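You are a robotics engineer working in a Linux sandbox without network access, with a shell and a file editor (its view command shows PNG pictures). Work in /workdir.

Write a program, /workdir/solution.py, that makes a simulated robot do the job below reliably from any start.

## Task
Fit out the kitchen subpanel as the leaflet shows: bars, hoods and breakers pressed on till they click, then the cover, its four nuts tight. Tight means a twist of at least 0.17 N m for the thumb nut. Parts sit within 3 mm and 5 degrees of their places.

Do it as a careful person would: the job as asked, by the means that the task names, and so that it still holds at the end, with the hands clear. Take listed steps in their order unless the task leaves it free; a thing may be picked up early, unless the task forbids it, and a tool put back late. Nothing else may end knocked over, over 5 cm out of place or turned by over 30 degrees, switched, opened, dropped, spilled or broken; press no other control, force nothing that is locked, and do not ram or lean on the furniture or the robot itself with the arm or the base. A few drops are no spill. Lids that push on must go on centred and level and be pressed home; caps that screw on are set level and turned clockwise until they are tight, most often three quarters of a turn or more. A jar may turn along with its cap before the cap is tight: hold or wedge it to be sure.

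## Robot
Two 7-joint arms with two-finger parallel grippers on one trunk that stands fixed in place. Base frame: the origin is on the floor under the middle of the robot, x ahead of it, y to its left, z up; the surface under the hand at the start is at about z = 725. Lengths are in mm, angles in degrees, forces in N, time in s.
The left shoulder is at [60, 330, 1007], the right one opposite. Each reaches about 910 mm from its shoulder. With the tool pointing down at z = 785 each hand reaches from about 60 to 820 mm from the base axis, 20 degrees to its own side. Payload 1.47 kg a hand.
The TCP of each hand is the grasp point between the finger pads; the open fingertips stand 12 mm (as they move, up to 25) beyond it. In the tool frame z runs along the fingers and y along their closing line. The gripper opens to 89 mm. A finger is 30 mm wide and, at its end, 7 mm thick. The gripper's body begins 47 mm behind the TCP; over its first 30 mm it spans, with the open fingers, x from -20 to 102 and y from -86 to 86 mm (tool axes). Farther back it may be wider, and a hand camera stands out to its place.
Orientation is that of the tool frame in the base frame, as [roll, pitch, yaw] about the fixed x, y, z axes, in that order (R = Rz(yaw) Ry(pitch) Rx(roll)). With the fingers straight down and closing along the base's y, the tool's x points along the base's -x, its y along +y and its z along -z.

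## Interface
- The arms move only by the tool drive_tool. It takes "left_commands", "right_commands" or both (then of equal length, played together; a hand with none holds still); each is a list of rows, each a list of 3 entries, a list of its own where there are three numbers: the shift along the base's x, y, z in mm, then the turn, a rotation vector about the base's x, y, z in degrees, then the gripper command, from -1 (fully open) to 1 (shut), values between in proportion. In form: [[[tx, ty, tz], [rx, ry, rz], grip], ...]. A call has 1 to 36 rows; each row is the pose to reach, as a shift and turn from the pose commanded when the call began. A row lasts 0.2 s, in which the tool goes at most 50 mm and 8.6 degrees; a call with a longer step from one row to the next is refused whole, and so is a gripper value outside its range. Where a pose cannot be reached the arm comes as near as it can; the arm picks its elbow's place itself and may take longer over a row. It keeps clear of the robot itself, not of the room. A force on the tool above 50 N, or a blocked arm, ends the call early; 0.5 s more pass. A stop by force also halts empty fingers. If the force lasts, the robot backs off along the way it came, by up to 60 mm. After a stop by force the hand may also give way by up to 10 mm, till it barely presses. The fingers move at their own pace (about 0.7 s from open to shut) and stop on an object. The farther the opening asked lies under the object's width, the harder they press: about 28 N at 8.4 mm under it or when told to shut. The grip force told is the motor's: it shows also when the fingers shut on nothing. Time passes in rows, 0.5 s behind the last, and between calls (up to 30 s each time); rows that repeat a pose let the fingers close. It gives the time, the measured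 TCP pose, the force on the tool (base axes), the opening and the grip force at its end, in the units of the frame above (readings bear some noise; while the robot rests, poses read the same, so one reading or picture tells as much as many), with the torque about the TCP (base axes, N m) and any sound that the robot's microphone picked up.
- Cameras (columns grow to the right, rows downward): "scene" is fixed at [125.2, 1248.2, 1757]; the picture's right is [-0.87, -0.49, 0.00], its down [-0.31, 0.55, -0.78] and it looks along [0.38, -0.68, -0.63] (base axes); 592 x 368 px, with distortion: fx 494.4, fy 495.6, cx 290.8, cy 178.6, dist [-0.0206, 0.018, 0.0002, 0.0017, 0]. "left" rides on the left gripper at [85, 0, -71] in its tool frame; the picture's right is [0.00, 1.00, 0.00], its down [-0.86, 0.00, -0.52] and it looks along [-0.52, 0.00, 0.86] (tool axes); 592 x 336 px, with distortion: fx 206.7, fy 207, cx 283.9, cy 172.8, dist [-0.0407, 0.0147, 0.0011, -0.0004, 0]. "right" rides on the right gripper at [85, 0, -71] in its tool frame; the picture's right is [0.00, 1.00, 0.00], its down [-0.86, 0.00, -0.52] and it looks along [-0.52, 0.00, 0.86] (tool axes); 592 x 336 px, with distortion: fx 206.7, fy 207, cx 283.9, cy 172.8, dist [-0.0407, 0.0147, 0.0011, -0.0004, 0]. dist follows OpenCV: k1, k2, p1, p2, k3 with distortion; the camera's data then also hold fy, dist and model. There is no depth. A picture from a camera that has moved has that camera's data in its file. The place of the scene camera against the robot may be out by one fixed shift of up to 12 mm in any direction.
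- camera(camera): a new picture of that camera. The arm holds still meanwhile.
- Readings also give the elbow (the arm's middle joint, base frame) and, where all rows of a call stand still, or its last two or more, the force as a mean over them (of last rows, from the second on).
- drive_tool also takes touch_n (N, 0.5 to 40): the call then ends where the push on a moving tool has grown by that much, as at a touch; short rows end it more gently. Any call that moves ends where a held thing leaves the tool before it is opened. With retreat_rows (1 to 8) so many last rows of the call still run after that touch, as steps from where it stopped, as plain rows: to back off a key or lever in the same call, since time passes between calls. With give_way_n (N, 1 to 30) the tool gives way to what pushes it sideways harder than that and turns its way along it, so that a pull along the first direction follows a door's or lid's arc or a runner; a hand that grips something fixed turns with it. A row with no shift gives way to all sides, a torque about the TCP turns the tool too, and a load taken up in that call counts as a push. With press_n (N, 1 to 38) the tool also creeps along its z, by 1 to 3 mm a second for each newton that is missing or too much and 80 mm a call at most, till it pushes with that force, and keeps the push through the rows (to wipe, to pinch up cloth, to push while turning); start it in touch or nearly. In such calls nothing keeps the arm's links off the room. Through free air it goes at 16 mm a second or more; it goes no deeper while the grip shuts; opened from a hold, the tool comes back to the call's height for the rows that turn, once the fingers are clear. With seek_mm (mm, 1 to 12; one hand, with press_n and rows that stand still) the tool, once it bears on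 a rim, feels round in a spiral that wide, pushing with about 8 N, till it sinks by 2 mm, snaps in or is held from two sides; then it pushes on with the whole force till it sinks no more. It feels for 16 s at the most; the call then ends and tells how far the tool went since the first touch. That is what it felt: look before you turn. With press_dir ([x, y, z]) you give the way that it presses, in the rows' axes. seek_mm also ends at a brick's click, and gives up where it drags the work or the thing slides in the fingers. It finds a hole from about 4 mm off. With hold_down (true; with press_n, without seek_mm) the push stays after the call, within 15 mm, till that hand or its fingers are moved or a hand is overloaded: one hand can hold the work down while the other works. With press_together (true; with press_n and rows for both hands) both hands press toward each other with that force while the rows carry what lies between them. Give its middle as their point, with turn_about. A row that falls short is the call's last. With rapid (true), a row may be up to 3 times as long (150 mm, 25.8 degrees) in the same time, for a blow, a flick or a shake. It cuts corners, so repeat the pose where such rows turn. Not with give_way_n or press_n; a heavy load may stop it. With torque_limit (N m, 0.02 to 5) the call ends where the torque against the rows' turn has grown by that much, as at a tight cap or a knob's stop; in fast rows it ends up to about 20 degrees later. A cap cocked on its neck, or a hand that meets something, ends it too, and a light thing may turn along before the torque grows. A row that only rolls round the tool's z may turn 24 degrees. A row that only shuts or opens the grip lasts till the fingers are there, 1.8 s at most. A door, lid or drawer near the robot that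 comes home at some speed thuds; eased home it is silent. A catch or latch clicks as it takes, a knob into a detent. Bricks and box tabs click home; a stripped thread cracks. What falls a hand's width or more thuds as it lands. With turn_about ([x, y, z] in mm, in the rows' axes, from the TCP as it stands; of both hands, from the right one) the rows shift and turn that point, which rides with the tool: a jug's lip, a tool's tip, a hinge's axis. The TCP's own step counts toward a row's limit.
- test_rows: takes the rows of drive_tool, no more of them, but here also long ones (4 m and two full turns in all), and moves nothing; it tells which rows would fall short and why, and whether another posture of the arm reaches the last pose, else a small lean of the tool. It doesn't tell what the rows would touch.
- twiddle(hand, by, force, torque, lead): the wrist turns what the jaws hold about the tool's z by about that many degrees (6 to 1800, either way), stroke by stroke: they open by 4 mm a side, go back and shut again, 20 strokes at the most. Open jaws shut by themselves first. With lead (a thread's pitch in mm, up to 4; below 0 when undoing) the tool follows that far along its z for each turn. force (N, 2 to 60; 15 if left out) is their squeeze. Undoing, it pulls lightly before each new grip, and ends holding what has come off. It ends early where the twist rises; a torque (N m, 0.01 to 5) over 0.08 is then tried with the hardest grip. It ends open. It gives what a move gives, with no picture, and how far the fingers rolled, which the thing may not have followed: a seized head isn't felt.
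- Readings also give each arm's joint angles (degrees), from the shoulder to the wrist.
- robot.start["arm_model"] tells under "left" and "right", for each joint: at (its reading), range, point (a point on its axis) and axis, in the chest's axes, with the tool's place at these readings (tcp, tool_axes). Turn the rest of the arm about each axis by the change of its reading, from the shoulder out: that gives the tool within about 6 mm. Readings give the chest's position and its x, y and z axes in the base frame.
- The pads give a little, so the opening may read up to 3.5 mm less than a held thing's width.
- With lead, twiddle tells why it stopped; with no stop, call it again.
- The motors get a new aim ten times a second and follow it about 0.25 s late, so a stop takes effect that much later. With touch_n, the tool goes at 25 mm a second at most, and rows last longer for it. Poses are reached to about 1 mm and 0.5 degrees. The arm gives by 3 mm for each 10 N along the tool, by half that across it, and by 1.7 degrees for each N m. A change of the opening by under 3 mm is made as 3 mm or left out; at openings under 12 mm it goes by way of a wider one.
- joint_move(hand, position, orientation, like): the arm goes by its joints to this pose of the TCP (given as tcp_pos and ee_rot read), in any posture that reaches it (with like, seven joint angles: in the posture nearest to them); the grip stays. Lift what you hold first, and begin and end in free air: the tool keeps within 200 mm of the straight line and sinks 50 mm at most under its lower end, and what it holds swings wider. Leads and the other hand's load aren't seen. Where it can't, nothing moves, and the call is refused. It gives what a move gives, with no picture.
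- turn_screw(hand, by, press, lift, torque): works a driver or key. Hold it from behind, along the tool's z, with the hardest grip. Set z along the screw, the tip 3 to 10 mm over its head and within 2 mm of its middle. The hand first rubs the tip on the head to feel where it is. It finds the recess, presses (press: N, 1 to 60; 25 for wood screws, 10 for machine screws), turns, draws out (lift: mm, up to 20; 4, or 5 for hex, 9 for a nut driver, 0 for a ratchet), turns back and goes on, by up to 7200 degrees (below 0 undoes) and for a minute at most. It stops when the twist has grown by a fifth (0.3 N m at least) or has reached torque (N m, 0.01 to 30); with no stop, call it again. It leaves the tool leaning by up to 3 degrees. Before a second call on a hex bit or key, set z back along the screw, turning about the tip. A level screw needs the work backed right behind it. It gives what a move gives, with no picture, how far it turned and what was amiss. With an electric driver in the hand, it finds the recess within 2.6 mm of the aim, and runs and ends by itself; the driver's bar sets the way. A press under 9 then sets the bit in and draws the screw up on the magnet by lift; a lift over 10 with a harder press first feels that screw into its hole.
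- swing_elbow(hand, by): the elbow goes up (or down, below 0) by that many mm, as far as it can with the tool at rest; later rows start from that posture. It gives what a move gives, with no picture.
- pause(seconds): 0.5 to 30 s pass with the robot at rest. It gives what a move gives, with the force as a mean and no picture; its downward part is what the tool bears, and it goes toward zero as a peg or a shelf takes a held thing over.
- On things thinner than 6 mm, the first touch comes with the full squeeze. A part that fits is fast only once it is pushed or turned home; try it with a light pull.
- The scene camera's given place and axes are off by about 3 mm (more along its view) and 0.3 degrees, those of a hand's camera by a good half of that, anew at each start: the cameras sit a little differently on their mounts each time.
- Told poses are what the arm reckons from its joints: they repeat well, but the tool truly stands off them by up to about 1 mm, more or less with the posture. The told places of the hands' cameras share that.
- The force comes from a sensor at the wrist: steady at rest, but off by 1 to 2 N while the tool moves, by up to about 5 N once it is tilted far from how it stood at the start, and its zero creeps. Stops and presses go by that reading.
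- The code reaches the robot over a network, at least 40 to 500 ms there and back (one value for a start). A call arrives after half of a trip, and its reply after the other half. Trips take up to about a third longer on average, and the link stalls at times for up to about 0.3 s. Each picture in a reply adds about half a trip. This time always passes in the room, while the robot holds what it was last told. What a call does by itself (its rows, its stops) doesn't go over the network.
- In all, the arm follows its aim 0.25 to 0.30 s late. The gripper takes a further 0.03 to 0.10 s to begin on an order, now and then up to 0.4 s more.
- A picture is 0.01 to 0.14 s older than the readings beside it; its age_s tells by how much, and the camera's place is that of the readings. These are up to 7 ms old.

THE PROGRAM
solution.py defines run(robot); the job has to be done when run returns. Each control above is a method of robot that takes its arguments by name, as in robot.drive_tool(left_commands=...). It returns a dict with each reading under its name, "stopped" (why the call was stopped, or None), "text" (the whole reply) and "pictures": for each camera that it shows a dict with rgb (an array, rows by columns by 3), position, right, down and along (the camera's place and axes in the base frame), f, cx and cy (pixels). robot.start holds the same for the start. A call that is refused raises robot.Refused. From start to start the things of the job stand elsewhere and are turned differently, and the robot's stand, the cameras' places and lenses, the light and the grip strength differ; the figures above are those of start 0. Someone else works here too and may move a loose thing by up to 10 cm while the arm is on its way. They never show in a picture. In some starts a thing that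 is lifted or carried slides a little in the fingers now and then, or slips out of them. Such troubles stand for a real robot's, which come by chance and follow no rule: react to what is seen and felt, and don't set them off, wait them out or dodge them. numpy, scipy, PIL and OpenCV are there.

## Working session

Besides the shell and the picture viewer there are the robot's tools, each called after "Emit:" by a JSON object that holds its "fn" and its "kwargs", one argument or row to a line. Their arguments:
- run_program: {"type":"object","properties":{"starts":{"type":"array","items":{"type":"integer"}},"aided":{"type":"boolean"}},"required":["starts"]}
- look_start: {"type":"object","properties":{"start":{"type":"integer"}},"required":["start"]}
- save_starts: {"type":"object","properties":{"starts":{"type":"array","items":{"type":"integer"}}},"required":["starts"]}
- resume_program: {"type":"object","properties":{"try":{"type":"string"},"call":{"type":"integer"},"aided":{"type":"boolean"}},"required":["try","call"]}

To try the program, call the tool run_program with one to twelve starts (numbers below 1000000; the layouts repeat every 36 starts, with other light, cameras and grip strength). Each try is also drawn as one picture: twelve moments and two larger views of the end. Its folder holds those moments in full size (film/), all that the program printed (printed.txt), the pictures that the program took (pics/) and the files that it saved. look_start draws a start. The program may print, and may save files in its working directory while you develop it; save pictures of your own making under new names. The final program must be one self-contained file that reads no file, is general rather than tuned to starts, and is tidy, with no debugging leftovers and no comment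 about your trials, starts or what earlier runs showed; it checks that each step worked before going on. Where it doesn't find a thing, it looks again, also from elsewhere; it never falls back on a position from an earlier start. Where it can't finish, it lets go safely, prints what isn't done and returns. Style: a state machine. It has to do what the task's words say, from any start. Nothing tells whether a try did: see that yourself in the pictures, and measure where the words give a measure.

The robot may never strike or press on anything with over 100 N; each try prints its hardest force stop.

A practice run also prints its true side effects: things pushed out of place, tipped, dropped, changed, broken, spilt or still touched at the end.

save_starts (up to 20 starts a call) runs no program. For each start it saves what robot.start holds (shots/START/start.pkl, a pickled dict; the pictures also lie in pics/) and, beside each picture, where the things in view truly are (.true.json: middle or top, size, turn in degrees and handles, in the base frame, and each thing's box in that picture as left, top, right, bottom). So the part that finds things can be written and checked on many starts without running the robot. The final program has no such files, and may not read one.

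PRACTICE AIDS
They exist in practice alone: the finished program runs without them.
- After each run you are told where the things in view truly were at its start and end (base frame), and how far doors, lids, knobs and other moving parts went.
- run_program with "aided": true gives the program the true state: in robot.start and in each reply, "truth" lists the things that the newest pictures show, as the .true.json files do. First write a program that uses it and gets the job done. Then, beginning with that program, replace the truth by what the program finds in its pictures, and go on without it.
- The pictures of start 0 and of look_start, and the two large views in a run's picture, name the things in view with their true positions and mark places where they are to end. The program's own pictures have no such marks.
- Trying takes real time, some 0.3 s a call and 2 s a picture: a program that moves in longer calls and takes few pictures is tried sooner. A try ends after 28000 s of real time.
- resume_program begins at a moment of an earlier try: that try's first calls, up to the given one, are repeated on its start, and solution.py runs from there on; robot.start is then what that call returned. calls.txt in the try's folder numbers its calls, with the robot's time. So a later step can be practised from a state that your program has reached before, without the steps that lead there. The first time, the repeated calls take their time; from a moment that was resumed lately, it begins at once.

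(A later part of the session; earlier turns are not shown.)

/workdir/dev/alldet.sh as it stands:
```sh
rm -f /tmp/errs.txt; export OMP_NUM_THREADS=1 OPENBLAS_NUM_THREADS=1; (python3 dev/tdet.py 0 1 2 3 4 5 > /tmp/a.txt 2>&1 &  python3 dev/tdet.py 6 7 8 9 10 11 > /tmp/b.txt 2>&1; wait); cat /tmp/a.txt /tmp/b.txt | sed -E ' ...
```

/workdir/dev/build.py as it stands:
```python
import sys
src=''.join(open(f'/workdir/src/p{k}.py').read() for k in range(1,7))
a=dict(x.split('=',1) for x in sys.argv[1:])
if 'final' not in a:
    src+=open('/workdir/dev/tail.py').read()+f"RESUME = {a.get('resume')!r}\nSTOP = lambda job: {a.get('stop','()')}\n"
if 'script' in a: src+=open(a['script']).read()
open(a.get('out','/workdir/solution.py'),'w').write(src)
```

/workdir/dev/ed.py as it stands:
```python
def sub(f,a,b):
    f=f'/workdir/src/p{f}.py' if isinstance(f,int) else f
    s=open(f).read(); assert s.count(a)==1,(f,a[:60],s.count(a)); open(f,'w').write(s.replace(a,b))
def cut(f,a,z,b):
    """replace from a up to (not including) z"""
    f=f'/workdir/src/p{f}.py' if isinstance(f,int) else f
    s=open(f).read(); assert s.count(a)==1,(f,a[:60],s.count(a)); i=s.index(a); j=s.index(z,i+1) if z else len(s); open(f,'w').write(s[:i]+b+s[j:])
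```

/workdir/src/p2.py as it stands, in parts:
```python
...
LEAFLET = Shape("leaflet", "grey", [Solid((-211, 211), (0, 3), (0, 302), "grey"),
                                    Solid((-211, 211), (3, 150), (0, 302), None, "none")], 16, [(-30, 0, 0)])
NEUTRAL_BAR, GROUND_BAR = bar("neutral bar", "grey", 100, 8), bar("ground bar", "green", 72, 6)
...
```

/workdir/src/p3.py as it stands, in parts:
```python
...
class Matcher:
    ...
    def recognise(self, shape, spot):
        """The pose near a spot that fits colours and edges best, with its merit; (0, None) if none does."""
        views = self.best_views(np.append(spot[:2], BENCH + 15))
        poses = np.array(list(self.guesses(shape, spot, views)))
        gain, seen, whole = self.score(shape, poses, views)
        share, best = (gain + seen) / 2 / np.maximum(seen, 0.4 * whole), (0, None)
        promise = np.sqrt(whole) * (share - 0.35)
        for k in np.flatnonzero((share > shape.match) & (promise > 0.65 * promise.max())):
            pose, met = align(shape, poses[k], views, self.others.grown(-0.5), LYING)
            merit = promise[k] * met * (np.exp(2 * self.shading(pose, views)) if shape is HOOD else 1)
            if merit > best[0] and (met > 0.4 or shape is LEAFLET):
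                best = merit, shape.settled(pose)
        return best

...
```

```bash
cd /workdir; grep -n "def recognise" -A16 src_v2/p3.py; cat dev/tdet.py; ls -la src_v2 src_v1 | head -30
```

```text
155:    def recognise(self, shape, spot):
156-        """The pose near a spot that fits colours and edges best, with its merit; (0, None) if none does."""
157-        views = self.best_views(np.append(spot[:2], BENCH + 15))
158-        poses = np.array(list(self.guesses(shape, spot, views)))
159-        gain, seen, whole = self.score(shape, poses, views)
160-        share, best = gain / np.maximum(seen, 0.4 * whole), (0, None)
161-        promise = np.sqrt(whole) * (share + 0.3)
162-        for k in np.flatnonzero((share > 0) & (promise > 0.65 * promise.max())):
163-            pose, met = align(shape, poses[k], views, self.others.grown(-0.5), LYING)
164-            merit = promise[k] * met * (np.exp(2 * self.shading(pose, views)) if shape is HOOD else 1)
165-            if merit > best[0] and (met > 0.4 or shape is LEAFLET):
166-                best = merit, shape.settled(pose)
167-        return best
168-
169-    @staticmethod
170-    def shading(pose, views):
171-        """How well a hood in this pose has its open end dark and its closed end bright."""
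import sys,pickle,time,json
exec(open('/workdir/src/p1.py').read()+open('/workdir/src/p2.py').read()+open('/workdir/src/p3.py').read())
np.set_printoptions(precision=1,suppress=True,linewidth=170)
def toolpose(r,h):
    T=shift(r[h+'_tcp_pos']); T[:3,:3]=Rotation.from_euler('xyz',r[h+'_ee_rot'],degrees=True).as_matrix(); return T
def mkview(p,wood=None,off=np.zeros(3)):
    r=p['read']; H=sum((gripper(r[h+'_opening']).at(toolpose(r,h)) for h in HANDS),Boxes())
    own=toolpose(r,p['cam']); eye=np.array(p['position'])
    keep=(np.abs((inverse(H.poses)@np.append(eye,1))[:,:3])-H.halves).max(1)>12
    return View(p,own[:3,:3]@off,Boxes(H.poses[keep],H.halves[keep]),wood)
def draw(view,things,Zm=2):
    im=cv2.resize((255*(np.clip(view.rgb,0,255)[...,::-1]/255)**.7).astype(np.uint8),None,fx=Zm,fy=Zm,interpolation=cv2.INTER_CUBIC)
    B=boxes_of(things,'cores')+view.hands
    for t in things:
        if t.pose is None: continue
        P=apply(t.pose,t.shape.edges[0]); P=P[view.shows(P)]
        if not len(P): continue
        P=P[~B.hide(view.eye,P)]
        for q in view.project(P): cv2.circle(im,tuple(np.round((q*Zm+(Zm-1)/2)*16).astype(int)),10,(0,255,0),-1,cv2.LINE_AA,4)
    return im
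def offsets(S): return {h:np.median([OpenFingers.camera_offset(p,toolpose(p['read'],h)) for p in S if p['cam']==h],0) for h in HANDS}
NAMES={'subpanel enclosure':ENCLOSURE,'panel cover':COVER,'neutral bar':NEUTRAL_BAR,'ground bar':GROUND_BAR,'lug hood':HOOD,'double breaker':DOUBLE,'ground fault breaker':GROUND_FAULT,'single breaker':SINGLE,'thumb nut':NUT}
if __name__=='__main__':
  for s in map(int,sys.argv[1:]):
    S=pickle.load(open(f'/workdir/runs/010_start{s}/shots.pkl','rb'))[:10]
    t0=time.time(); off=offsets(S); V=[mkview(p,None,off[p['cam']]) for p in S]
    things=[Thing(ENCLOSURE),Thing(LEAFLET)]+[Thing(sh) for st in STEPS for sh,_ in st]
    detect(things,[],V); t1=time.time()
    th=list({(t['name'],tuple(t['centre'])):t for p in S for t in p['truth']}.values()); out=[]
    for t in things:
        if t.pose is None: out.append('MISSING '+t.shape.name); continue
        m=Matcher(V,boxes_of([o for o in things if o is not t])); vs=m.best_views(t.middle*[1,1,0]+[0,0,740])
        g,seen,whole=m.score(t.shape,t.pose[None],vs)[:,0]
        t.pose,sh=align(t.shape,t.pose,vs,boxes_of([o for o in things if o is not t],'cores'),[5,5,1,.5,.5,5])
        c=[x for x in th if NAMES.get(x['name']) is t.shape]
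        if not c: out.append(f'{t.shape.name} {t.middle} {g/seen:.2f} {sh:.2f}'); continue
        x=min(c,key=lambda x:norm(x['centre']-t.middle)); e=(t.middle-x['centre'])*[1,1,t.shape is not ENCLOSURE]; open('/tmp/errs.txt','a').write(json.dumps([s,t.shape.name,*t.middle,*e])+'\n')
        out.append(f"{t.shape.name[:3]} {norm(e):.1f}{'!!!' if norm(e)>4 and t.shape is not NUT else ''}/{g/seen*10:.0f}/{sh*10:.0f}")
    print(s,f'{t1-t0:.1f}s',' | '.join(out))
    pickle.dump([(t.shape.name,t.pose) for t in things],open(f'/tmp/det{s}.pkl','wb'))
    cv2.imwrite(f'/workdir/v/det{s}.png',np.vstack([np.hstack([draw(V[k],things)[:,:] for k in row]) for row in ((6,2),(8,3))]))
src_v1:
total 96
drwxr-xr-x  2 agent agent  4096 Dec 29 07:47 .
drwxr-xr-x 11 agent agent  4096 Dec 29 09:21 ..
-rw-r--r--  1 agent agent  6697 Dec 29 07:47 p1.py
-rw-r--r--  1 agent agent 14425 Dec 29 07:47 p2.py
-rw-r--r--  1 agent agent 16470 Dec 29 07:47 p3.py
-rw-r--r--  1 agent agent 10645 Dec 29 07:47 p4.py
-rw-r--r--  1 agent agent 13516 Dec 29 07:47 p5.py
-rw-r--r--  1 agent agent 15910 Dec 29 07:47 p6.py

src_v2:
total 104
drwxr-xr-x  2 agent agent  4096 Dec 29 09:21 .
drwxr-xr-x 11 agent agent  4096 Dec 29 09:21 ..
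-rw-r--r--  1 agent agent  6697 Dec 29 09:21 p1.py
-rw-r--r--  1 agent agent 15013 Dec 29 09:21 p2.py
-rw-r--r--  1 agent agent 24509 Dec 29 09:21 p3.py
-rw-r--r--  1 agent agent 10854 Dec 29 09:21 p4.py
-rw-r--r--  1 agent agent 15423 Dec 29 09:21 p5.py
-rw-r--r--  1 agent agent 18295 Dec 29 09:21 p6.py
```

```bash
cd /workdir; PYTHONPATH=dev python3 - <<'E'
from ed import *
sub(3,"promise = np.sqrt(whole) * (share - 0.35)","promise = np.sqrt(whole) * (share - min(shape.match, 0.35))")
sub(2,"""None, "none")], 16, [(-30, 0, 0)])""","""None, "none")], 16, [(-30, 0, 0)], match=0.1)""")
E
time bash dev/alldet.sh
```

```text
0 9.8s enc 1.1/8/6 | leaflet [938.  192.8 856.4] 0.91 0.92 | neu 1.5/8/7 | gro 1.3/4/6 | gro 0.6/8/8 | gro 1.6/8/7 | cov 1.9/10/9 
1 9.3s enc 0.4/8/6 | leaflet [950.8 394.7 856.4] 0.92 0.92 | neu 2.0/8/7 | gro 2.8/9/8 | gro 2.5/8/6 | gro 2.3/7/5 | cov 2.8/10/8 
2 9.1s enc 0.6/9/6 | leaflet [930.3 176.6 856.3] 0.87 0.75 | neu 0.4/9/6 | gro 1.1/8/7 | gro 1.1/9/8 | gro 1.5/8/7 | cov 1.5/10/9 
3 10.8s enc 0.9/9/7 | leaflet [934.5 167.7 858.1] 0.89 0.92 | neu 0.5/9/7 | gro 1.3/8/7 | gro 0.8/8/8 | gro 1.1/8/7 | cov 1.1/10/9 
4 11.1s enc 0.8/9/7 | leaflet [946.6 124.9 857.8] 0.89 0.82 | neu 0.6/4/7 | gro 1.0/8/7 | gro 0.8/7/8 | gro 1.6/8/7 | cov 1.4/10/9 
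5 10.0s enc 0.1/8/6 | leaflet [933.5 177.  857.7] 0.91 0.75 | neu 0.8/9/7 | gro 1.3/9/7 | gro 1.7/8/7 | gro 1.8/9/6 | cov 1.0/10/9 
6 10.2s enc 0.6/9/7 | leaflet [930.8 264.  855.7] 0.93 0.76 | neu 0.7/9/6 | gro 1.3/9/7 | gro 0.8/8/8 | gro 1.0/9/7 | cov 2.1/10/9 
7 11.1s enc 0.8/9/7 | leaflet [938.3 338.7 855.9] 0.91 0.39 | neu 2.0/9/8 | gro 1.8/9/8 | gro 2.3/9/7 | gro 2.8/7/7 | cov 0.4/10/9 
8 9.6s enc 0.4/8/7 | leaflet [938.2 204.6 857.9] 0.91 0.78 | neu 1.0/9/6 | gro 0.9/9/7 | gro 0.8/8/7 | gro 1.3/8/6 | cov 1.3/10/9 
9 9.2s enc 1.0/9/6 | leaflet [970.8  57.6 856. ] 0.90 0.78 | neu 2.0/8/5 | gro 0.3/4/5 | gro 1.3/8/7 | gro 1.6/8/7 | cov 1.5/10/9 
10 9.2s enc 0.4/8/5 | leaflet [925.6 192.  856.2] 0.93 0.68 | neu 1.6/9/8 | gro 1.0/8/8 | gro 1.7/9/6 | gro 1.2/8/7 | cov 1.4/10/9 
11 9.6s enc 1.0/8/6 | leaflet [925.3 320.7 857.8] 0.91 0.85 | neu 0.4/4/6 | gro 0.8/1/7 | gro 0.1/9/7 | gro 0.4/8/7 | cov 1.9/10/9 
real	1m7.559s
user	2m11.736s
sys	0m1.330s
```

```bash
cd /workdir; export OMP_NUM_THREADS=1 OPENBLAS_NUM_THREADS=1; (python3 dev/sim.py 0 1 2 3 4 5 > /tmp/a.txt 2>&1 & python3 dev/sim.py 6 7 8 9 10 11 > /tmp/b.txt 2>&1; wait); cut -c1-220 /tmp/a.txt /tmp/b.txt | tail -40; python3 dev/build.py
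```

```text
0 11s NB>r12 GBl6 Hl4 Hl6 DB>r7 GFB>r11 GFB>r15 SB>r11 SB>r18 SB>r11 SB>r12 [nl4] [el1[-40.  50.]] Cl4 Nl7 Nl9 Nl8 [nr4] Nl8
1 8s NB>r11 [gbl10] GB>r12 Hl4 Hl6 [dbr17] DB>r7 GFB>r11 GFB>r16 SB>r11 SB>r18 SB>r11 [sbl8] SB>r11 [el1[-20.   0.]] Cl4 Nl7 Nl8 Nl7 Nl10
2 9s NB>r12 [gbl7] GB>r9 [nl4] [el1[-50.  70.]] Hl5 Hl6 DB>r8 GFB>r11 GFB>r8 SB>r11 SB>r18 SB>r11 SB>r13 [el1[-40.   0.]] Cl4 Nl9 Nl7 Nl8 Nr7
3 10s NB>r12 GB>r9 [nl3] [el1[-90. -40.]] Hl5 Hr8 DB>r8 GFB>r11 GFB>r8 SB>r11 SB>r18 SB>r11 SB>r12 Cl4 Nr8 Nl8 Nl8 Nr7
4 8s [gbl6] [el1[-40.  50.]] NBl6 [gbl18] GB>r11 Hl4 Hl5 DB>r12 GFB>r11 GFB>r9 SB>r11 SB>r18 SB>r11 [sbr12] SB>r11 [el1[-70.   0.]] Cl3 Nl7 Nl9 Nr7 Nl9
5 9s NB>r11 GB>r12 Hl4 Hl5 DB>r7 [gfbr12] GFBl8 [gfbr14] GFB>r7 SB>r10 SB>r18 SB>r11 SB>r11 [nl3] [el1[-50.  60.]] Cl4 Nl7 Nl9 Nl8 [nl6] Nl7
6 12s [nl5] [el1[-20.  20.]] NB>r11 GB>r10 Hl4 Hl6 DB>r7 GFB>r11 [gfbr12] GFB>r8 SB>r11 SB>r17 SB>r11 SB>r17 [nl4] [nl5] [el1[-70.   0.]] Cl4 Nl7 Nl9 Nl8 Nl9
7 7s NB>r11 GB>r17 Hl4 Hl5 DB>r7 GFB>r11 [gfbl7] GFB>r8 SB>r11 SB>r18 SB>r11 SBl20 [el1[-20.  10.]] Cl4 Nl7 Nl9 Nl8 Nl8
8 8s [el1[-10.   0.]] NB>r13 GB>r13 Hl4 Hl6 DB>r7 GFB>r11 GFB>r8 SB>r11 SB>r18 SB>r11 [sbr9] SB>r11 [nl4] [el1[-60.  10.]] Cl4 Nl7 Nl9 Nr7 Nl8
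9 13s [gbl4] [nbr24] [el1[-80.   0.]] NB>r12 GBl6 Hl4 Hl6 DB>r11 GFB>r10 GFB>r11 SB>r11 SB>r17 SB>r11 SB>r12 [nr3] [nl5] [er1[-20. -60.]] Cl4 Nl7 Nr9 [nr46] [nl11] Nl7 [nl6] Nl7
10 8s NB>r11 [gbl7] GB>r9 Hl4 Hl5 DB>r7 GFB>r11 GFB>r9 SB>r11 SB>r18 SB>r11 [sbr9] SB>r11 [el1[-20.  50.]] Cl4 Nl7 Nl10 Nl9 Nl8
11 7s NBl6 GBl8 Hl4 [hr9] Hl5 DB>r7 GFB>r11 GFB>r9 SB>r11 SB>r18 SB>r11 [sbr12] SB>r11 [el1[-20.  10.]] Cl4 Nl7 Nl9 Nl8 Nl9
```

Emit:
{"fn": "run_program", "kwargs": {
  "starts": [100,101,102,103,104,105,106,107]
}}

```text
start 100: the program ran to its end; ended at 1790 s after 591 calls; force stops 0; side effects: none; picture: runs/021_start100/film.png
truly, at the start (base frame, mm): subpanel enclosure middle [716.0, 49.0, 764.0], turned -84.0 degrees; panel cover middle [720.0, 409.0, 739.0], turned 86.0 degrees; neutral bar middle [539.0, -274.0, 734.0], turned -4.0 degrees; ground bar middle [511.0, 287.0, 734.0], turned 101.0 degrees; lug hood middle [459.0, 55.0, 734.0], turned 79.0 degrees; lug hood middle [560.0, 131.0, 734.0], turned -136.0 degrees; double breaker middle [584.0, -382.0, 750.0], turned -45.0 degrees; ground fault breaker middle [698.0, -372.0, 737.0], turned 117.0 degrees; single breaker middle [564.0, -188.0, 758.0], turned -96.0 degrees; single breaker middle [752.0, -184.0, 737.0], turned -159.0 degrees; ground fault breaker middle [528.0, -75.0, 737.0], turned 52.0 degrees; single breaker middle [666.0, -200.0, 737.0], turned 108.0 degrees; single breaker middle [805.0, -337.0, 737.0], turned 22.0 degrees; thumb nut middle [497.0, 133.0, 733.0], turned -164.0 degrees; thumb nut middle [558.0, 17.0, 733.0], turned -88.0 degrees; thumb nut middle [880.0, -262.0, 733.0], turned 59.0 degrees
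truly, at the end (base frame, mm): subpanel enclosure middle [614.0, 28.0, 764.0], turned -81.0 degrees; panel cover middle [614.0, 27.0, 802.0], turned -81.0 degrees; double breaker middle [572.0, 75.0, 775.0], turned -81.0 degrees; single breaker middle [581.0, 12.0, 775.0], turned -82.0 degrees; ground fault breaker middle [577.0, 37.0, 775.0], turned -81.0 degrees; single breaker middle [585.0, -13.0, 775.0], turned -81.0 degrees; thumb nut middle [680.0, 182.0, 798.0], turned 98.0 degrees; thumb nut middle [722.0, -101.0, 798.0], turned 120.0 degrees
545 Setback in put_down: something lies where the nut was to go
591 The subpanel is fitted out.
left: 0 t 1789.9 real 1995

start 101: the program ran to its end; ended at 1205 s after 603 calls; force stops 0; side effects: none; picture: runs/021_start101/film.png
truly, at the start (base frame, mm): subpanel enclosure middle [655.0, 110.0, 764.0], turned -90.0 degrees; panel cover middle [669.0, 514.0, 739.0], turned 29.0 degrees; neutral bar middle [508.0, -215.0, 734.0], turned -106.0 degrees; ground bar middle [657.0, 311.0, 734.0], turned -175.0 degrees; lug hood middle [448.0, 366.0, 734.0], turned -121.0 degrees; lug hood middle [479.0, 118.0, 734.0], turned 146.0 degrees; double breaker middle [642.0, -97.0, 750.0], turned 159.0 degrees; ground fault breaker middle [739.0, -381.0, 737.0], turned 161.0 degrees; single breaker middle [533.0, -102.0, 737.0], turned -75.0 degrees; single breaker middle [748.0, -113.0, 737.0], turned 157.0 degrees; ground fault breaker middle [474.0, 10.0, 737.0], turned -85.0 degrees; single breaker middle [545.0, -331.0, 737.0], turned -131.0 degrees; single breaker middle [895.0, -200.0, 737.0], turned 7.0 degrees; thumb nut middle [505.0, 228.0, 733.0], turned 94.0 degrees; thumb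 nut middle [499.0, 185.0, 733.0], turned -15.0 degrees; thumb nut middle [580.0, -209.0, 733.0], turned 35.0 degrees
truly, at the end (base frame, mm): subpanel enclosure middle [651.0, 112.0, 764.0], turned -91.0 degrees; panel cover middle [669.0, 514.0, 739.0], turned 29.0 degrees; neutral bar middle [705.0, 166.0, 770.0], turned 89.0 degrees; ground bar middle [703.0, 46.0, 770.0], turned 89.0 degrees; lug hood middle [594.0, 229.0, 771.0], turned -91.0 degrees; lug hood middle [642.0, 228.0, 771.0], turned 179.0 degrees; double breaker middle [617.0, 165.0, 775.0], turned -91.0 degrees; ground fault breaker middle [617.0, 127.0, 775.0], turned -91.0 degrees; single breaker middle [616.0, 77.0, 775.0], turned -91.0 degrees; single breaker middle [615.0, 26.0, 775.0], turned -91.0 degrees; ground fault breaker middle [615.0, 51.0, 775.0], turned -91.0 degrees; single breaker middle [616.0, 102.0, 775.0], turned -91.0 degrees; single breaker middle [895.0, -200.0, 737.0], turned 7.0 degrees; thumb nut middle [505.0, 228.0, 733.0], turned 94.0 degrees; thumb nut middle [499.0, 185.0, 733.0], turned -15.0 degrees; thumb nut middle [580.0, -209.0, 733.0], turned 35.0 degrees
277 Setback in hand_over: stopped in row 6 (right hand): the held thing left the tool; the commanded pose is now the measured one
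369 Setback in choose: no way to go on with the single breaker
395 Setback in choose: no way to go on with the single breaker
421 Setback in choose: no way to go on with the single breaker
447 Setback in choose: no way to go on with the single breaker
473 Setback in choose: no way to go on with the single breaker
499 Setback in choose: no way to go on with the single breaker
525 Setback in choose: no way to go on with the single breaker
551 Setback in choose: no way to go on with the single breaker
577 Setback in choose: no way to go on with the single breaker
603 Setback in choose: no way to go on with the single breaker
603 Not done: single breaker, cover, nut, nut, nut, nut
left: 6 t 1204.4 real 1101

start 102: the program ran to its end; ended at 2741 s after 1131 calls; force stops 0; side effects: none; picture: runs/021_start102/film.png
truly, at the start (base frame, mm): subpanel enclosure middle [685.0, 243.0, 764.0], turned -95.0 degrees; panel cover middle [648.0, 605.0, 739.0], turned 175.0 degrees; neutral bar middle [565.0, -33.0, 734.0], turned -85.0 degrees; ground bar middle [497.0, 218.0, 734.0], turned -90.0 degrees; lug hood middle [535.0, 429.0, 734.0], turned 13.0 degrees; lug hood middle [466.0, 39.0, 734.0], turned 25.0 degrees; double breaker middle [743.0, -217.0, 750.0], turned 100.0 degrees; ground fault breaker middle [746.0, -99.0, 737.0], turned 30.0 degrees; single breaker middle [495.0, -79.0, 737.0], turned -167.0 degrees; single breaker middle [537.0, -275.0, 737.0], turned -50.0 degrees; ground fault breaker middle [651.0, -4.0, 737.0], turned 109.0 degrees; single breaker middle [493.0, 116.0, 737.0], turned 112.0 degrees; single breaker middle [471.0, -182.0, 737.0], turned -65.0 degrees; thumb nut middle [490.0, 378.0, 733.0], turned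 83.0 degrees; thumb nut middle [407.0, 358.0, 733.0], turned -102.0 degrees; thumb nut middle [400.0, 143.0, 733.0], turned 82.0 degrees
truly, at the end (base frame, mm): subpanel enclosure middle [648.0, 256.0, 764.0], turned -95.0 degrees; panel cover middle [649.0, 257.0, 802.0], turned -95.0 degrees; double breaker middle [618.0, 312.0, 775.0], turned -95.0 degrees; ground fault breaker middle [608.0, 198.0, 775.0], turned -95.0 degrees; single breaker middle [610.0, 223.0, 775.0], turned -95.0 degrees; single breaker middle [603.0, 147.0, 775.0], turned -94.0 degrees; ground fault breaker middle [614.0, 274.0, 775.0], turned -95.0 degrees; single breaker middle [606.0, 173.0, 775.0], turned -94.0 degrees; single breaker middle [612.0, 249.0, 775.0], turned -95.0 degrees; thumb nut middle [573.0, 406.0, 798.0], turned 75.0 degrees; thumb nut middle [723.0, 106.0, 798.0], turned -133.0 degrees; thumb nut middle [748.0, 391.0, 798.0], turned 54.0 degrees; thumb nut middle [548.0, 122.0, 798.0], turned -78.0 degrees
63 Setback in pick: the fingers missed the ground bar
142 Setback in insert: stopped in row 4 (left hand): the held thing left the tool; the commanded pose is now the measured one
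234 Setback in put_down: stopped in row 14 (left hand): the held thing left the tool; the commanded pose is now the measured one
493 Setback in hand_over: stopped in row 5 (right hand): the held thing left the tool; the commanded pose is now the measured one
539 Setback in insert: stopped in row 8 (left hand): the held thing left the tool; the commanded pose is now the measured one
639 Setback in insert: stopped in row 4 (left hand): the held thing left the tool; the commanded pose is now the measured one
729 Setback in screw: the nut isn't tight after 731 degrees: it turns too hard, or the strokes slip, at about 0.13 N m
984 Setback in screw: the nut isn't tight after 520 degrees: the grip shut on nothing
1131 The subpanel is fitted out.
left: 0 t 2740.5 real 2887

start 103: the program ran to its end; ended at 2028 s after 791 calls; force stops 0; side effects: none; picture: runs/021_start103/film.png
truly, at the start (base frame, mm): subpanel enclosure middle [691.0, 159.0, 764.0], turned -90.0 degrees; panel cover middle [581.0, 565.0, 739.0], turned -57.0 degrees; neutral bar middle [424.0, 182.0, 734.0], turned -125.0 degrees; ground bar middle [531.0, 224.0, 734.0], turned 108.0 degrees; lug hood middle [453.0, -27.0, 734.0], turned -43.0 degrees; lug hood middle [404.0, -55.0, 734.0], turned 99.0 degrees; double breaker middle [820.0, -263.0, 750.0], turned 8.0 degrees; ground fault breaker middle [532.0, -351.0, 737.0], turned 129.0 degrees; single breaker middle [509.0, 60.0, 737.0], turned 64.0 degrees; single breaker middle [633.0, -87.0, 737.0], turned -3.0 degrees; ground fault breaker middle [755.0, -98.0, 737.0], turned 121.0 degrees; single breaker middle [485.0, -198.0, 737.0], turned -56.0 degrees; single breaker middle [622.0, -247.0, 737.0], turned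 25.0 degrees; thumb nut middle [540.0, 305.0, 733.0], turned -104.0 degrees; thumb nut middle [500.0, -70.0, 733.0], turned -168.0 degrees; thumb nut middle [455.0, -120.0, 733.0], turned 12.0 degrees
truly, at the end (base frame, mm): subpanel enclosure middle [618.0, 196.0, 764.0], turned -92.0 degrees; panel cover middle [618.0, 197.0, 802.0], turned -92.0 degrees; double breaker middle [585.0, 251.0, 776.0], turned -93.0 degrees; ground fault breaker middle [583.0, 212.0, 775.0], turned -93.0 degrees; single breaker middle [582.0, 187.0, 775.0], turned -92.0 degrees; single breaker middle [578.0, 85.0, 775.0], turned -93.0 degrees; ground fault breaker middle [580.0, 136.0, 775.0], turned -92.0 degrees; single breaker middle [579.0, 111.0, 775.0], turned -92.0 degrees; single breaker middle [581.0, 162.0, 775.0], turned -92.0 degrees; thumb nut middle [712.0, 336.0, 798.0], turned -132.0 degrees; thumb nut middle [700.0, 50.0, 798.0], turned -168.0 degrees; thumb nut middle [536.0, 343.0, 798.0], turned 56.0 degrees; thumb nut middle [524.0, 57.0, 798.0], turned -13.0 degrees
276 Setback in insert: the single breaker doesn't go into its seat
373 Setback in push: the single breaker doesn't click
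660 Setback in screw: the nut isn't tight after 0 degrees: the jaws are shut, and hold nothing
791 The subpanel is fitted out.
left: 0 t 2028.3 real 2291

start 104: the program ran to its end; ended at 1527 s after 444 calls; force stops 0; side effects: none; picture: runs/021_start104/film.png
truly, at the start (base frame, mm): subpanel enclosure middle [655.0, 310.0, 764.0], turned -90.0 degrees; panel cover middle [615.0, 672.0, 739.0], turned -151.0 degrees; neutral bar middle [460.0, 233.0, 734.0], turned 1.0 degrees; ground bar middle [479.0, 459.0, 734.0], turned -3.0 degrees; lug hood middle [493.0, 415.0, 734.0], turned -98.0 degrees; lug hood middle [422.0, 183.0, 734.0], turned -29.0 degrees; double breaker middle [706.0, -143.0, 750.0], turned 163.0 degrees; ground fault breaker middle [484.0, -149.0, 737.0], turned 167.0 degrees; single breaker middle [777.0, 41.0, 737.0], turned -125.0 degrees; single breaker middle [459.0, 82.0, 758.0], turned 178.0 degrees; ground fault breaker middle [667.0, 72.0, 737.0], turned -87.0 degrees; single breaker middle [549.0, -3.0, 737.0], turned -107.0 degrees; single breaker middle [441.0, -27.0, 737.0], turned -29.0 degrees; thumb nut middle [503.0, 328.0, 733.0], turned 30.0 degrees; thumb nut middle [416.0, 407.0, 733.0], turned -75.0 degrees; thumb nut middle [450.0, 322.0, 733.0], turned -40.0 degrees
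truly, at the end (base frame, mm): subpanel enclosure middle [655.0, 310.0, 764.0], turned -90.0 degrees; panel cover middle [654.0, 310.0, 802.0], turned -90.0 degrees; double breaker middle [620.0, 363.0, 775.0], turned -90.0 degrees; ground fault breaker middle [620.0, 324.0, 775.0], turned -90.0 degrees; single breaker middle [620.0, 197.0, 775.0], turned -90.0 degrees; single breaker middle [620.0, 299.0, 775.0], turned -90.0 degrees; ground fault breaker middle [620.0, 248.0, 775.0], turned -90.0 degrees; single breaker middle [620.0, 274.0, 775.0], turned -90.0 degrees; single breaker middle [620.0, 223.0, 775.0], turned -90.0 degrees; thumb nut middle [567.0, 167.0, 798.0], turned 22.0 degrees; thumb nut middle [743.0, 453.0, 798.0], turned -111.0 degrees; thumb nut middle [743.0, 167.0, 798.0], turned -56.0 degrees; thumb nut middle [567.0, 453.0, 798.0], turned -161.0 degrees
444 The subpanel is fitted out.
left: 0 t 1527.0 real 1676

start 105: the program ran to its end; ended at 1589 s after 561 calls; force stops 0; side effects: none; picture: runs/021_start105/film.png
truly, at the start (base frame, mm): subpanel enclosure middle [670.0, 133.0, 764.0], turned -92.0 degrees; panel cover middle [641.0, 494.0, 739.0], turned 160.0 degrees; neutral bar middle [516.0, -80.0, 734.0], turned -77.0 degrees; ground bar middle [512.0, 272.0, 736.0], turned -103.0 degrees; lug hood middle [697.0, -137.0, 734.0], turned 137.0 degrees; lug hood middle [423.0, -111.0, 734.0], turned 68.0 degrees; double breaker middle [629.0, -258.0, 750.0], turned -4.0 degrees; ground fault breaker middle [531.0, -403.0, 737.0], turned 1.0 degrees; single breaker middle [503.0, 95.0, 737.0], turned 14.0 degrees; single breaker middle [810.0, -144.0, 737.0], turned -130.0 degrees; ground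 fault breaker middle [827.0, -329.0, 737.0], turned -77.0 degrees; single breaker middle [684.0, -406.0, 737.0], turned 48.0 degrees; single breaker middle [473.0, -208.0, 737.0], turned -45.0 degrees; thumb nut middle [448.0, 265.0, 733.0], turned 3.0 degrees; thumb nut middle [425.0, 377.0, 733.0], turned 174.0 degrees; thumb nut middle [720.0, -82.0, 733.0], turned 128.0 degrees
truly, at the end (base frame, mm): subpanel enclosure middle [614.0, 184.0, 764.0], turned -95.0 degrees; panel cover middle [614.0, 185.0, 802.0], turned -95.0 degrees; double breaker middle [584.0, 240.0, 775.0], turned -95.0 degrees; ground fault breaker middle [581.0, 202.0, 775.0], turned -95.0 degrees; single breaker middle [571.0, 101.0, 775.0], turned -95.0 degrees; single breaker middle [569.0, 75.0, 775.0], turned -95.0 degrees; ground fault breaker middle [574.0, 126.0, 775.0], turned -95.0 degrees; single breaker middle [578.0, 177.0, 775.0], turned -95.0 degrees; single breaker middle [576.0, 151.0, 775.0], turned -95.0 degrees; thumb nut middle [540.0, 335.0, 798.0], turned -19.0 degrees; thumb nut middle [513.0, 50.0, 798.0], turned 94.0 degrees; thumb nut middle [715.0, 318.0, 798.0], turned 155.0 degrees; thumb nut middle [688.0, 34.0, 798.0], turned 150.0 degrees
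284 Setback in hand_over: stopped in row 5 (right hand): the held thing left the tool; the commanded pose is now the measured one
387 Setback in hand_over: stopped in row 5 (right hand): the held thing left the tool; the commanded pose is now the measured one
561 The subpanel is fitted out.
left: 0 t 1588.8 real 1794

start 106: the program ran to its end; ended at 2389 s after 945 calls; force stops 0; side effects: none; picture: runs/021_start106/film.png
truly, at the start (base frame, mm): subpanel enclosure middle [678.0, 166.0, 764.0], turned -82.0 degrees; panel cover middle [614.0, 607.0, 739.0], turned -96.0 degrees; neutral bar middle [513.0, 102.0, 736.0], turned -80.0 degrees; ground bar middle [503.0, 250.0, 734.0], turned 80.0 degrees; lug hood middle [432.0, 252.0, 734.0], turned 166.0 degrees; lug hood middle [453.0, 204.0, 734.0], turned 160.0 degrees; double breaker middle [834.0, -72.0, 750.0], turned -33.0 degrees; ground fault breaker middle [570.0, -322.0, 737.0], turned 156.0 degrees; single breaker middle [768.0, -230.0, 737.0], turned -102.0 degrees; single breaker middle [444.0, -90.0, 737.0], turned 164.0 degrees; ground fault breaker middle [577.0, -76.0, 737.0], turned 14.0 degrees; single breaker middle [458.0, -210.0, 737.0], turned -138.0 degrees; single breaker middle [429.0, 33.0, 737.0], turned -133.0 degrees; thumb nut middle [417.0, 334.0, 733.0], turned -70.0 degrees; thumb nut middle [477.0, 331.0, 733.0], turned -17.0 degrees; thumb nut middle [444.0, 112.0, 733.0], turned -51.0 degrees
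truly, at the end (base frame, mm): subpanel enclosure middle [619.0, 226.0, 764.0], turned -87.0 degrees; panel cover middle [619.0, 226.0, 802.0], turned -88.0 degrees; double breaker middle [582.0, 276.0, 775.0], turned -87.0 degrees; ground fault breaker middle [583.0, 238.0, 775.0], turned -87.0 degrees; single breaker middle [586.0, 188.0, 775.0], turned -87.0 degrees; single breaker middle [588.0, 137.0, 774.0], turned -87.0 degrees; ground fault breaker middle [587.0, 162.0, 774.0], turned -87.0 degrees; single breaker middle [585.0, 213.0, 775.0], turned -87.0 degrees; single breaker middle [590.0, 112.0, 775.0], turned -87.0 degrees; thumb nut middle [700.0, 373.0, 798.0], turned -54.0 degrees; thumb nut middle [538.0, 79.0, 798.0], turned -68.0 degrees; thumb nut middle [524.0, 364.0, 798.0], turned -14.0 degrees; thumb nut middle [714.0, 87.0, 798.0], turned 23.0 degrees
65 Setback in hand_over: stopped in row 8 (right hand): the held thing left the tool; the commanded pose is now the measured one
192 Setback in insert: the ground bar slipped out
251 Setback in drag: the fingertips missed the ground bar
374 Setback in fish: the fallen ground bar doesn't come out
649 Setback in hand_over: stopped in row 6 (right hand): the held thing left the tool; the commanded pose is now the measured one
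684 Setback in hand_over: stopped in row 5 (right hand): the held thing left the tool; the commanded pose is now the measured one
945 The subpanel is fitted out.
left: 0 t 2389.0 real 2716

start 107: the program ran to its end; ended at 1614 s after 495 calls; force stops 0; side effects: none; picture: runs/021_start107/film.png
truly, at the start (base frame, mm): subpanel enclosure middle [672.0, 101.0, 764.0], turned -85.0 degrees; panel cover middle [628.0, 451.0, 739.0], turned 6.0 degrees; neutral bar middle [688.0, -128.0, 734.0], turned -10.0 degrees; ground bar middle [496.0, 154.0, 734.0], turned -80.0 degrees; lug hood middle [483.0, 55.0, 734.0], turned -168.0 degrees; lug hood middle [445.0, -196.0, 734.0], turned 9.0 degrees; double breaker middle [597.0, -391.0, 750.0], turned 143.0 degrees; ground fault breaker middle [700.0, -212.0, 737.0], turned -52.0 degrees; single breaker middle [496.0, -129.0, 737.0], turned -63.0 degrees; single breaker middle [860.0, -154.0, 737.0], turned 76.0 degrees; ground fault breaker middle [655.0, -306.0, 737.0], turned 119.0 degrees; single breaker middle [537.0, -248.0, 737.0], turned 156.0 degrees; single breaker middle [840.0, -297.0, 737.0], turned 53.0 degrees; thumb nut middle [441.0, 140.0, 733.0], turned -82.0 degrees; thumb nut middle [483.0, -12.0, 733.0], turned 171.0 degrees; thumb nut middle [421.0, -88.0, 733.0], turned -37.0 degrees
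truly, at the end (base frame, mm): subpanel enclosure middle [604.0, 75.0, 764.0], turned -84.0 degrees; panel cover middle [603.0, 75.0, 802.0], turned -84.0 degrees; double breaker middle [563.0, 123.0, 775.0], turned -84.0 degrees; ground fault breaker middle [567.0, 85.0, 775.0], turned -84.0 degrees; single breaker middle [573.0, 35.0, 775.0], turned -84.0 degrees; single breaker middle [581.0, -41.0, 775.0], turned -84.0 degrees; ground fault breaker middle [575.0, 10.0, 775.0], turned -84.0 degrees; single breaker middle [570.0, 60.0, 775.0], turned -84.0 degrees; single breaker middle [578.0, -16.0, 775.0], turned -84.0 degrees; thumb nut middle [706.0, -58.0, 798.0], turned -90.0 degrees; thumb nut middle [676.0, 226.0, 798.0], turned -179.0 degrees; thumb nut middle [501.0, 208.0, 798.0], turned -19.0 degrees; thumb nut middle [531.0, -77.0, 798.0], turned 39.0 degrees
495 The subpanel is fitted out.
left: 0 t 1613.8 real 1805
```

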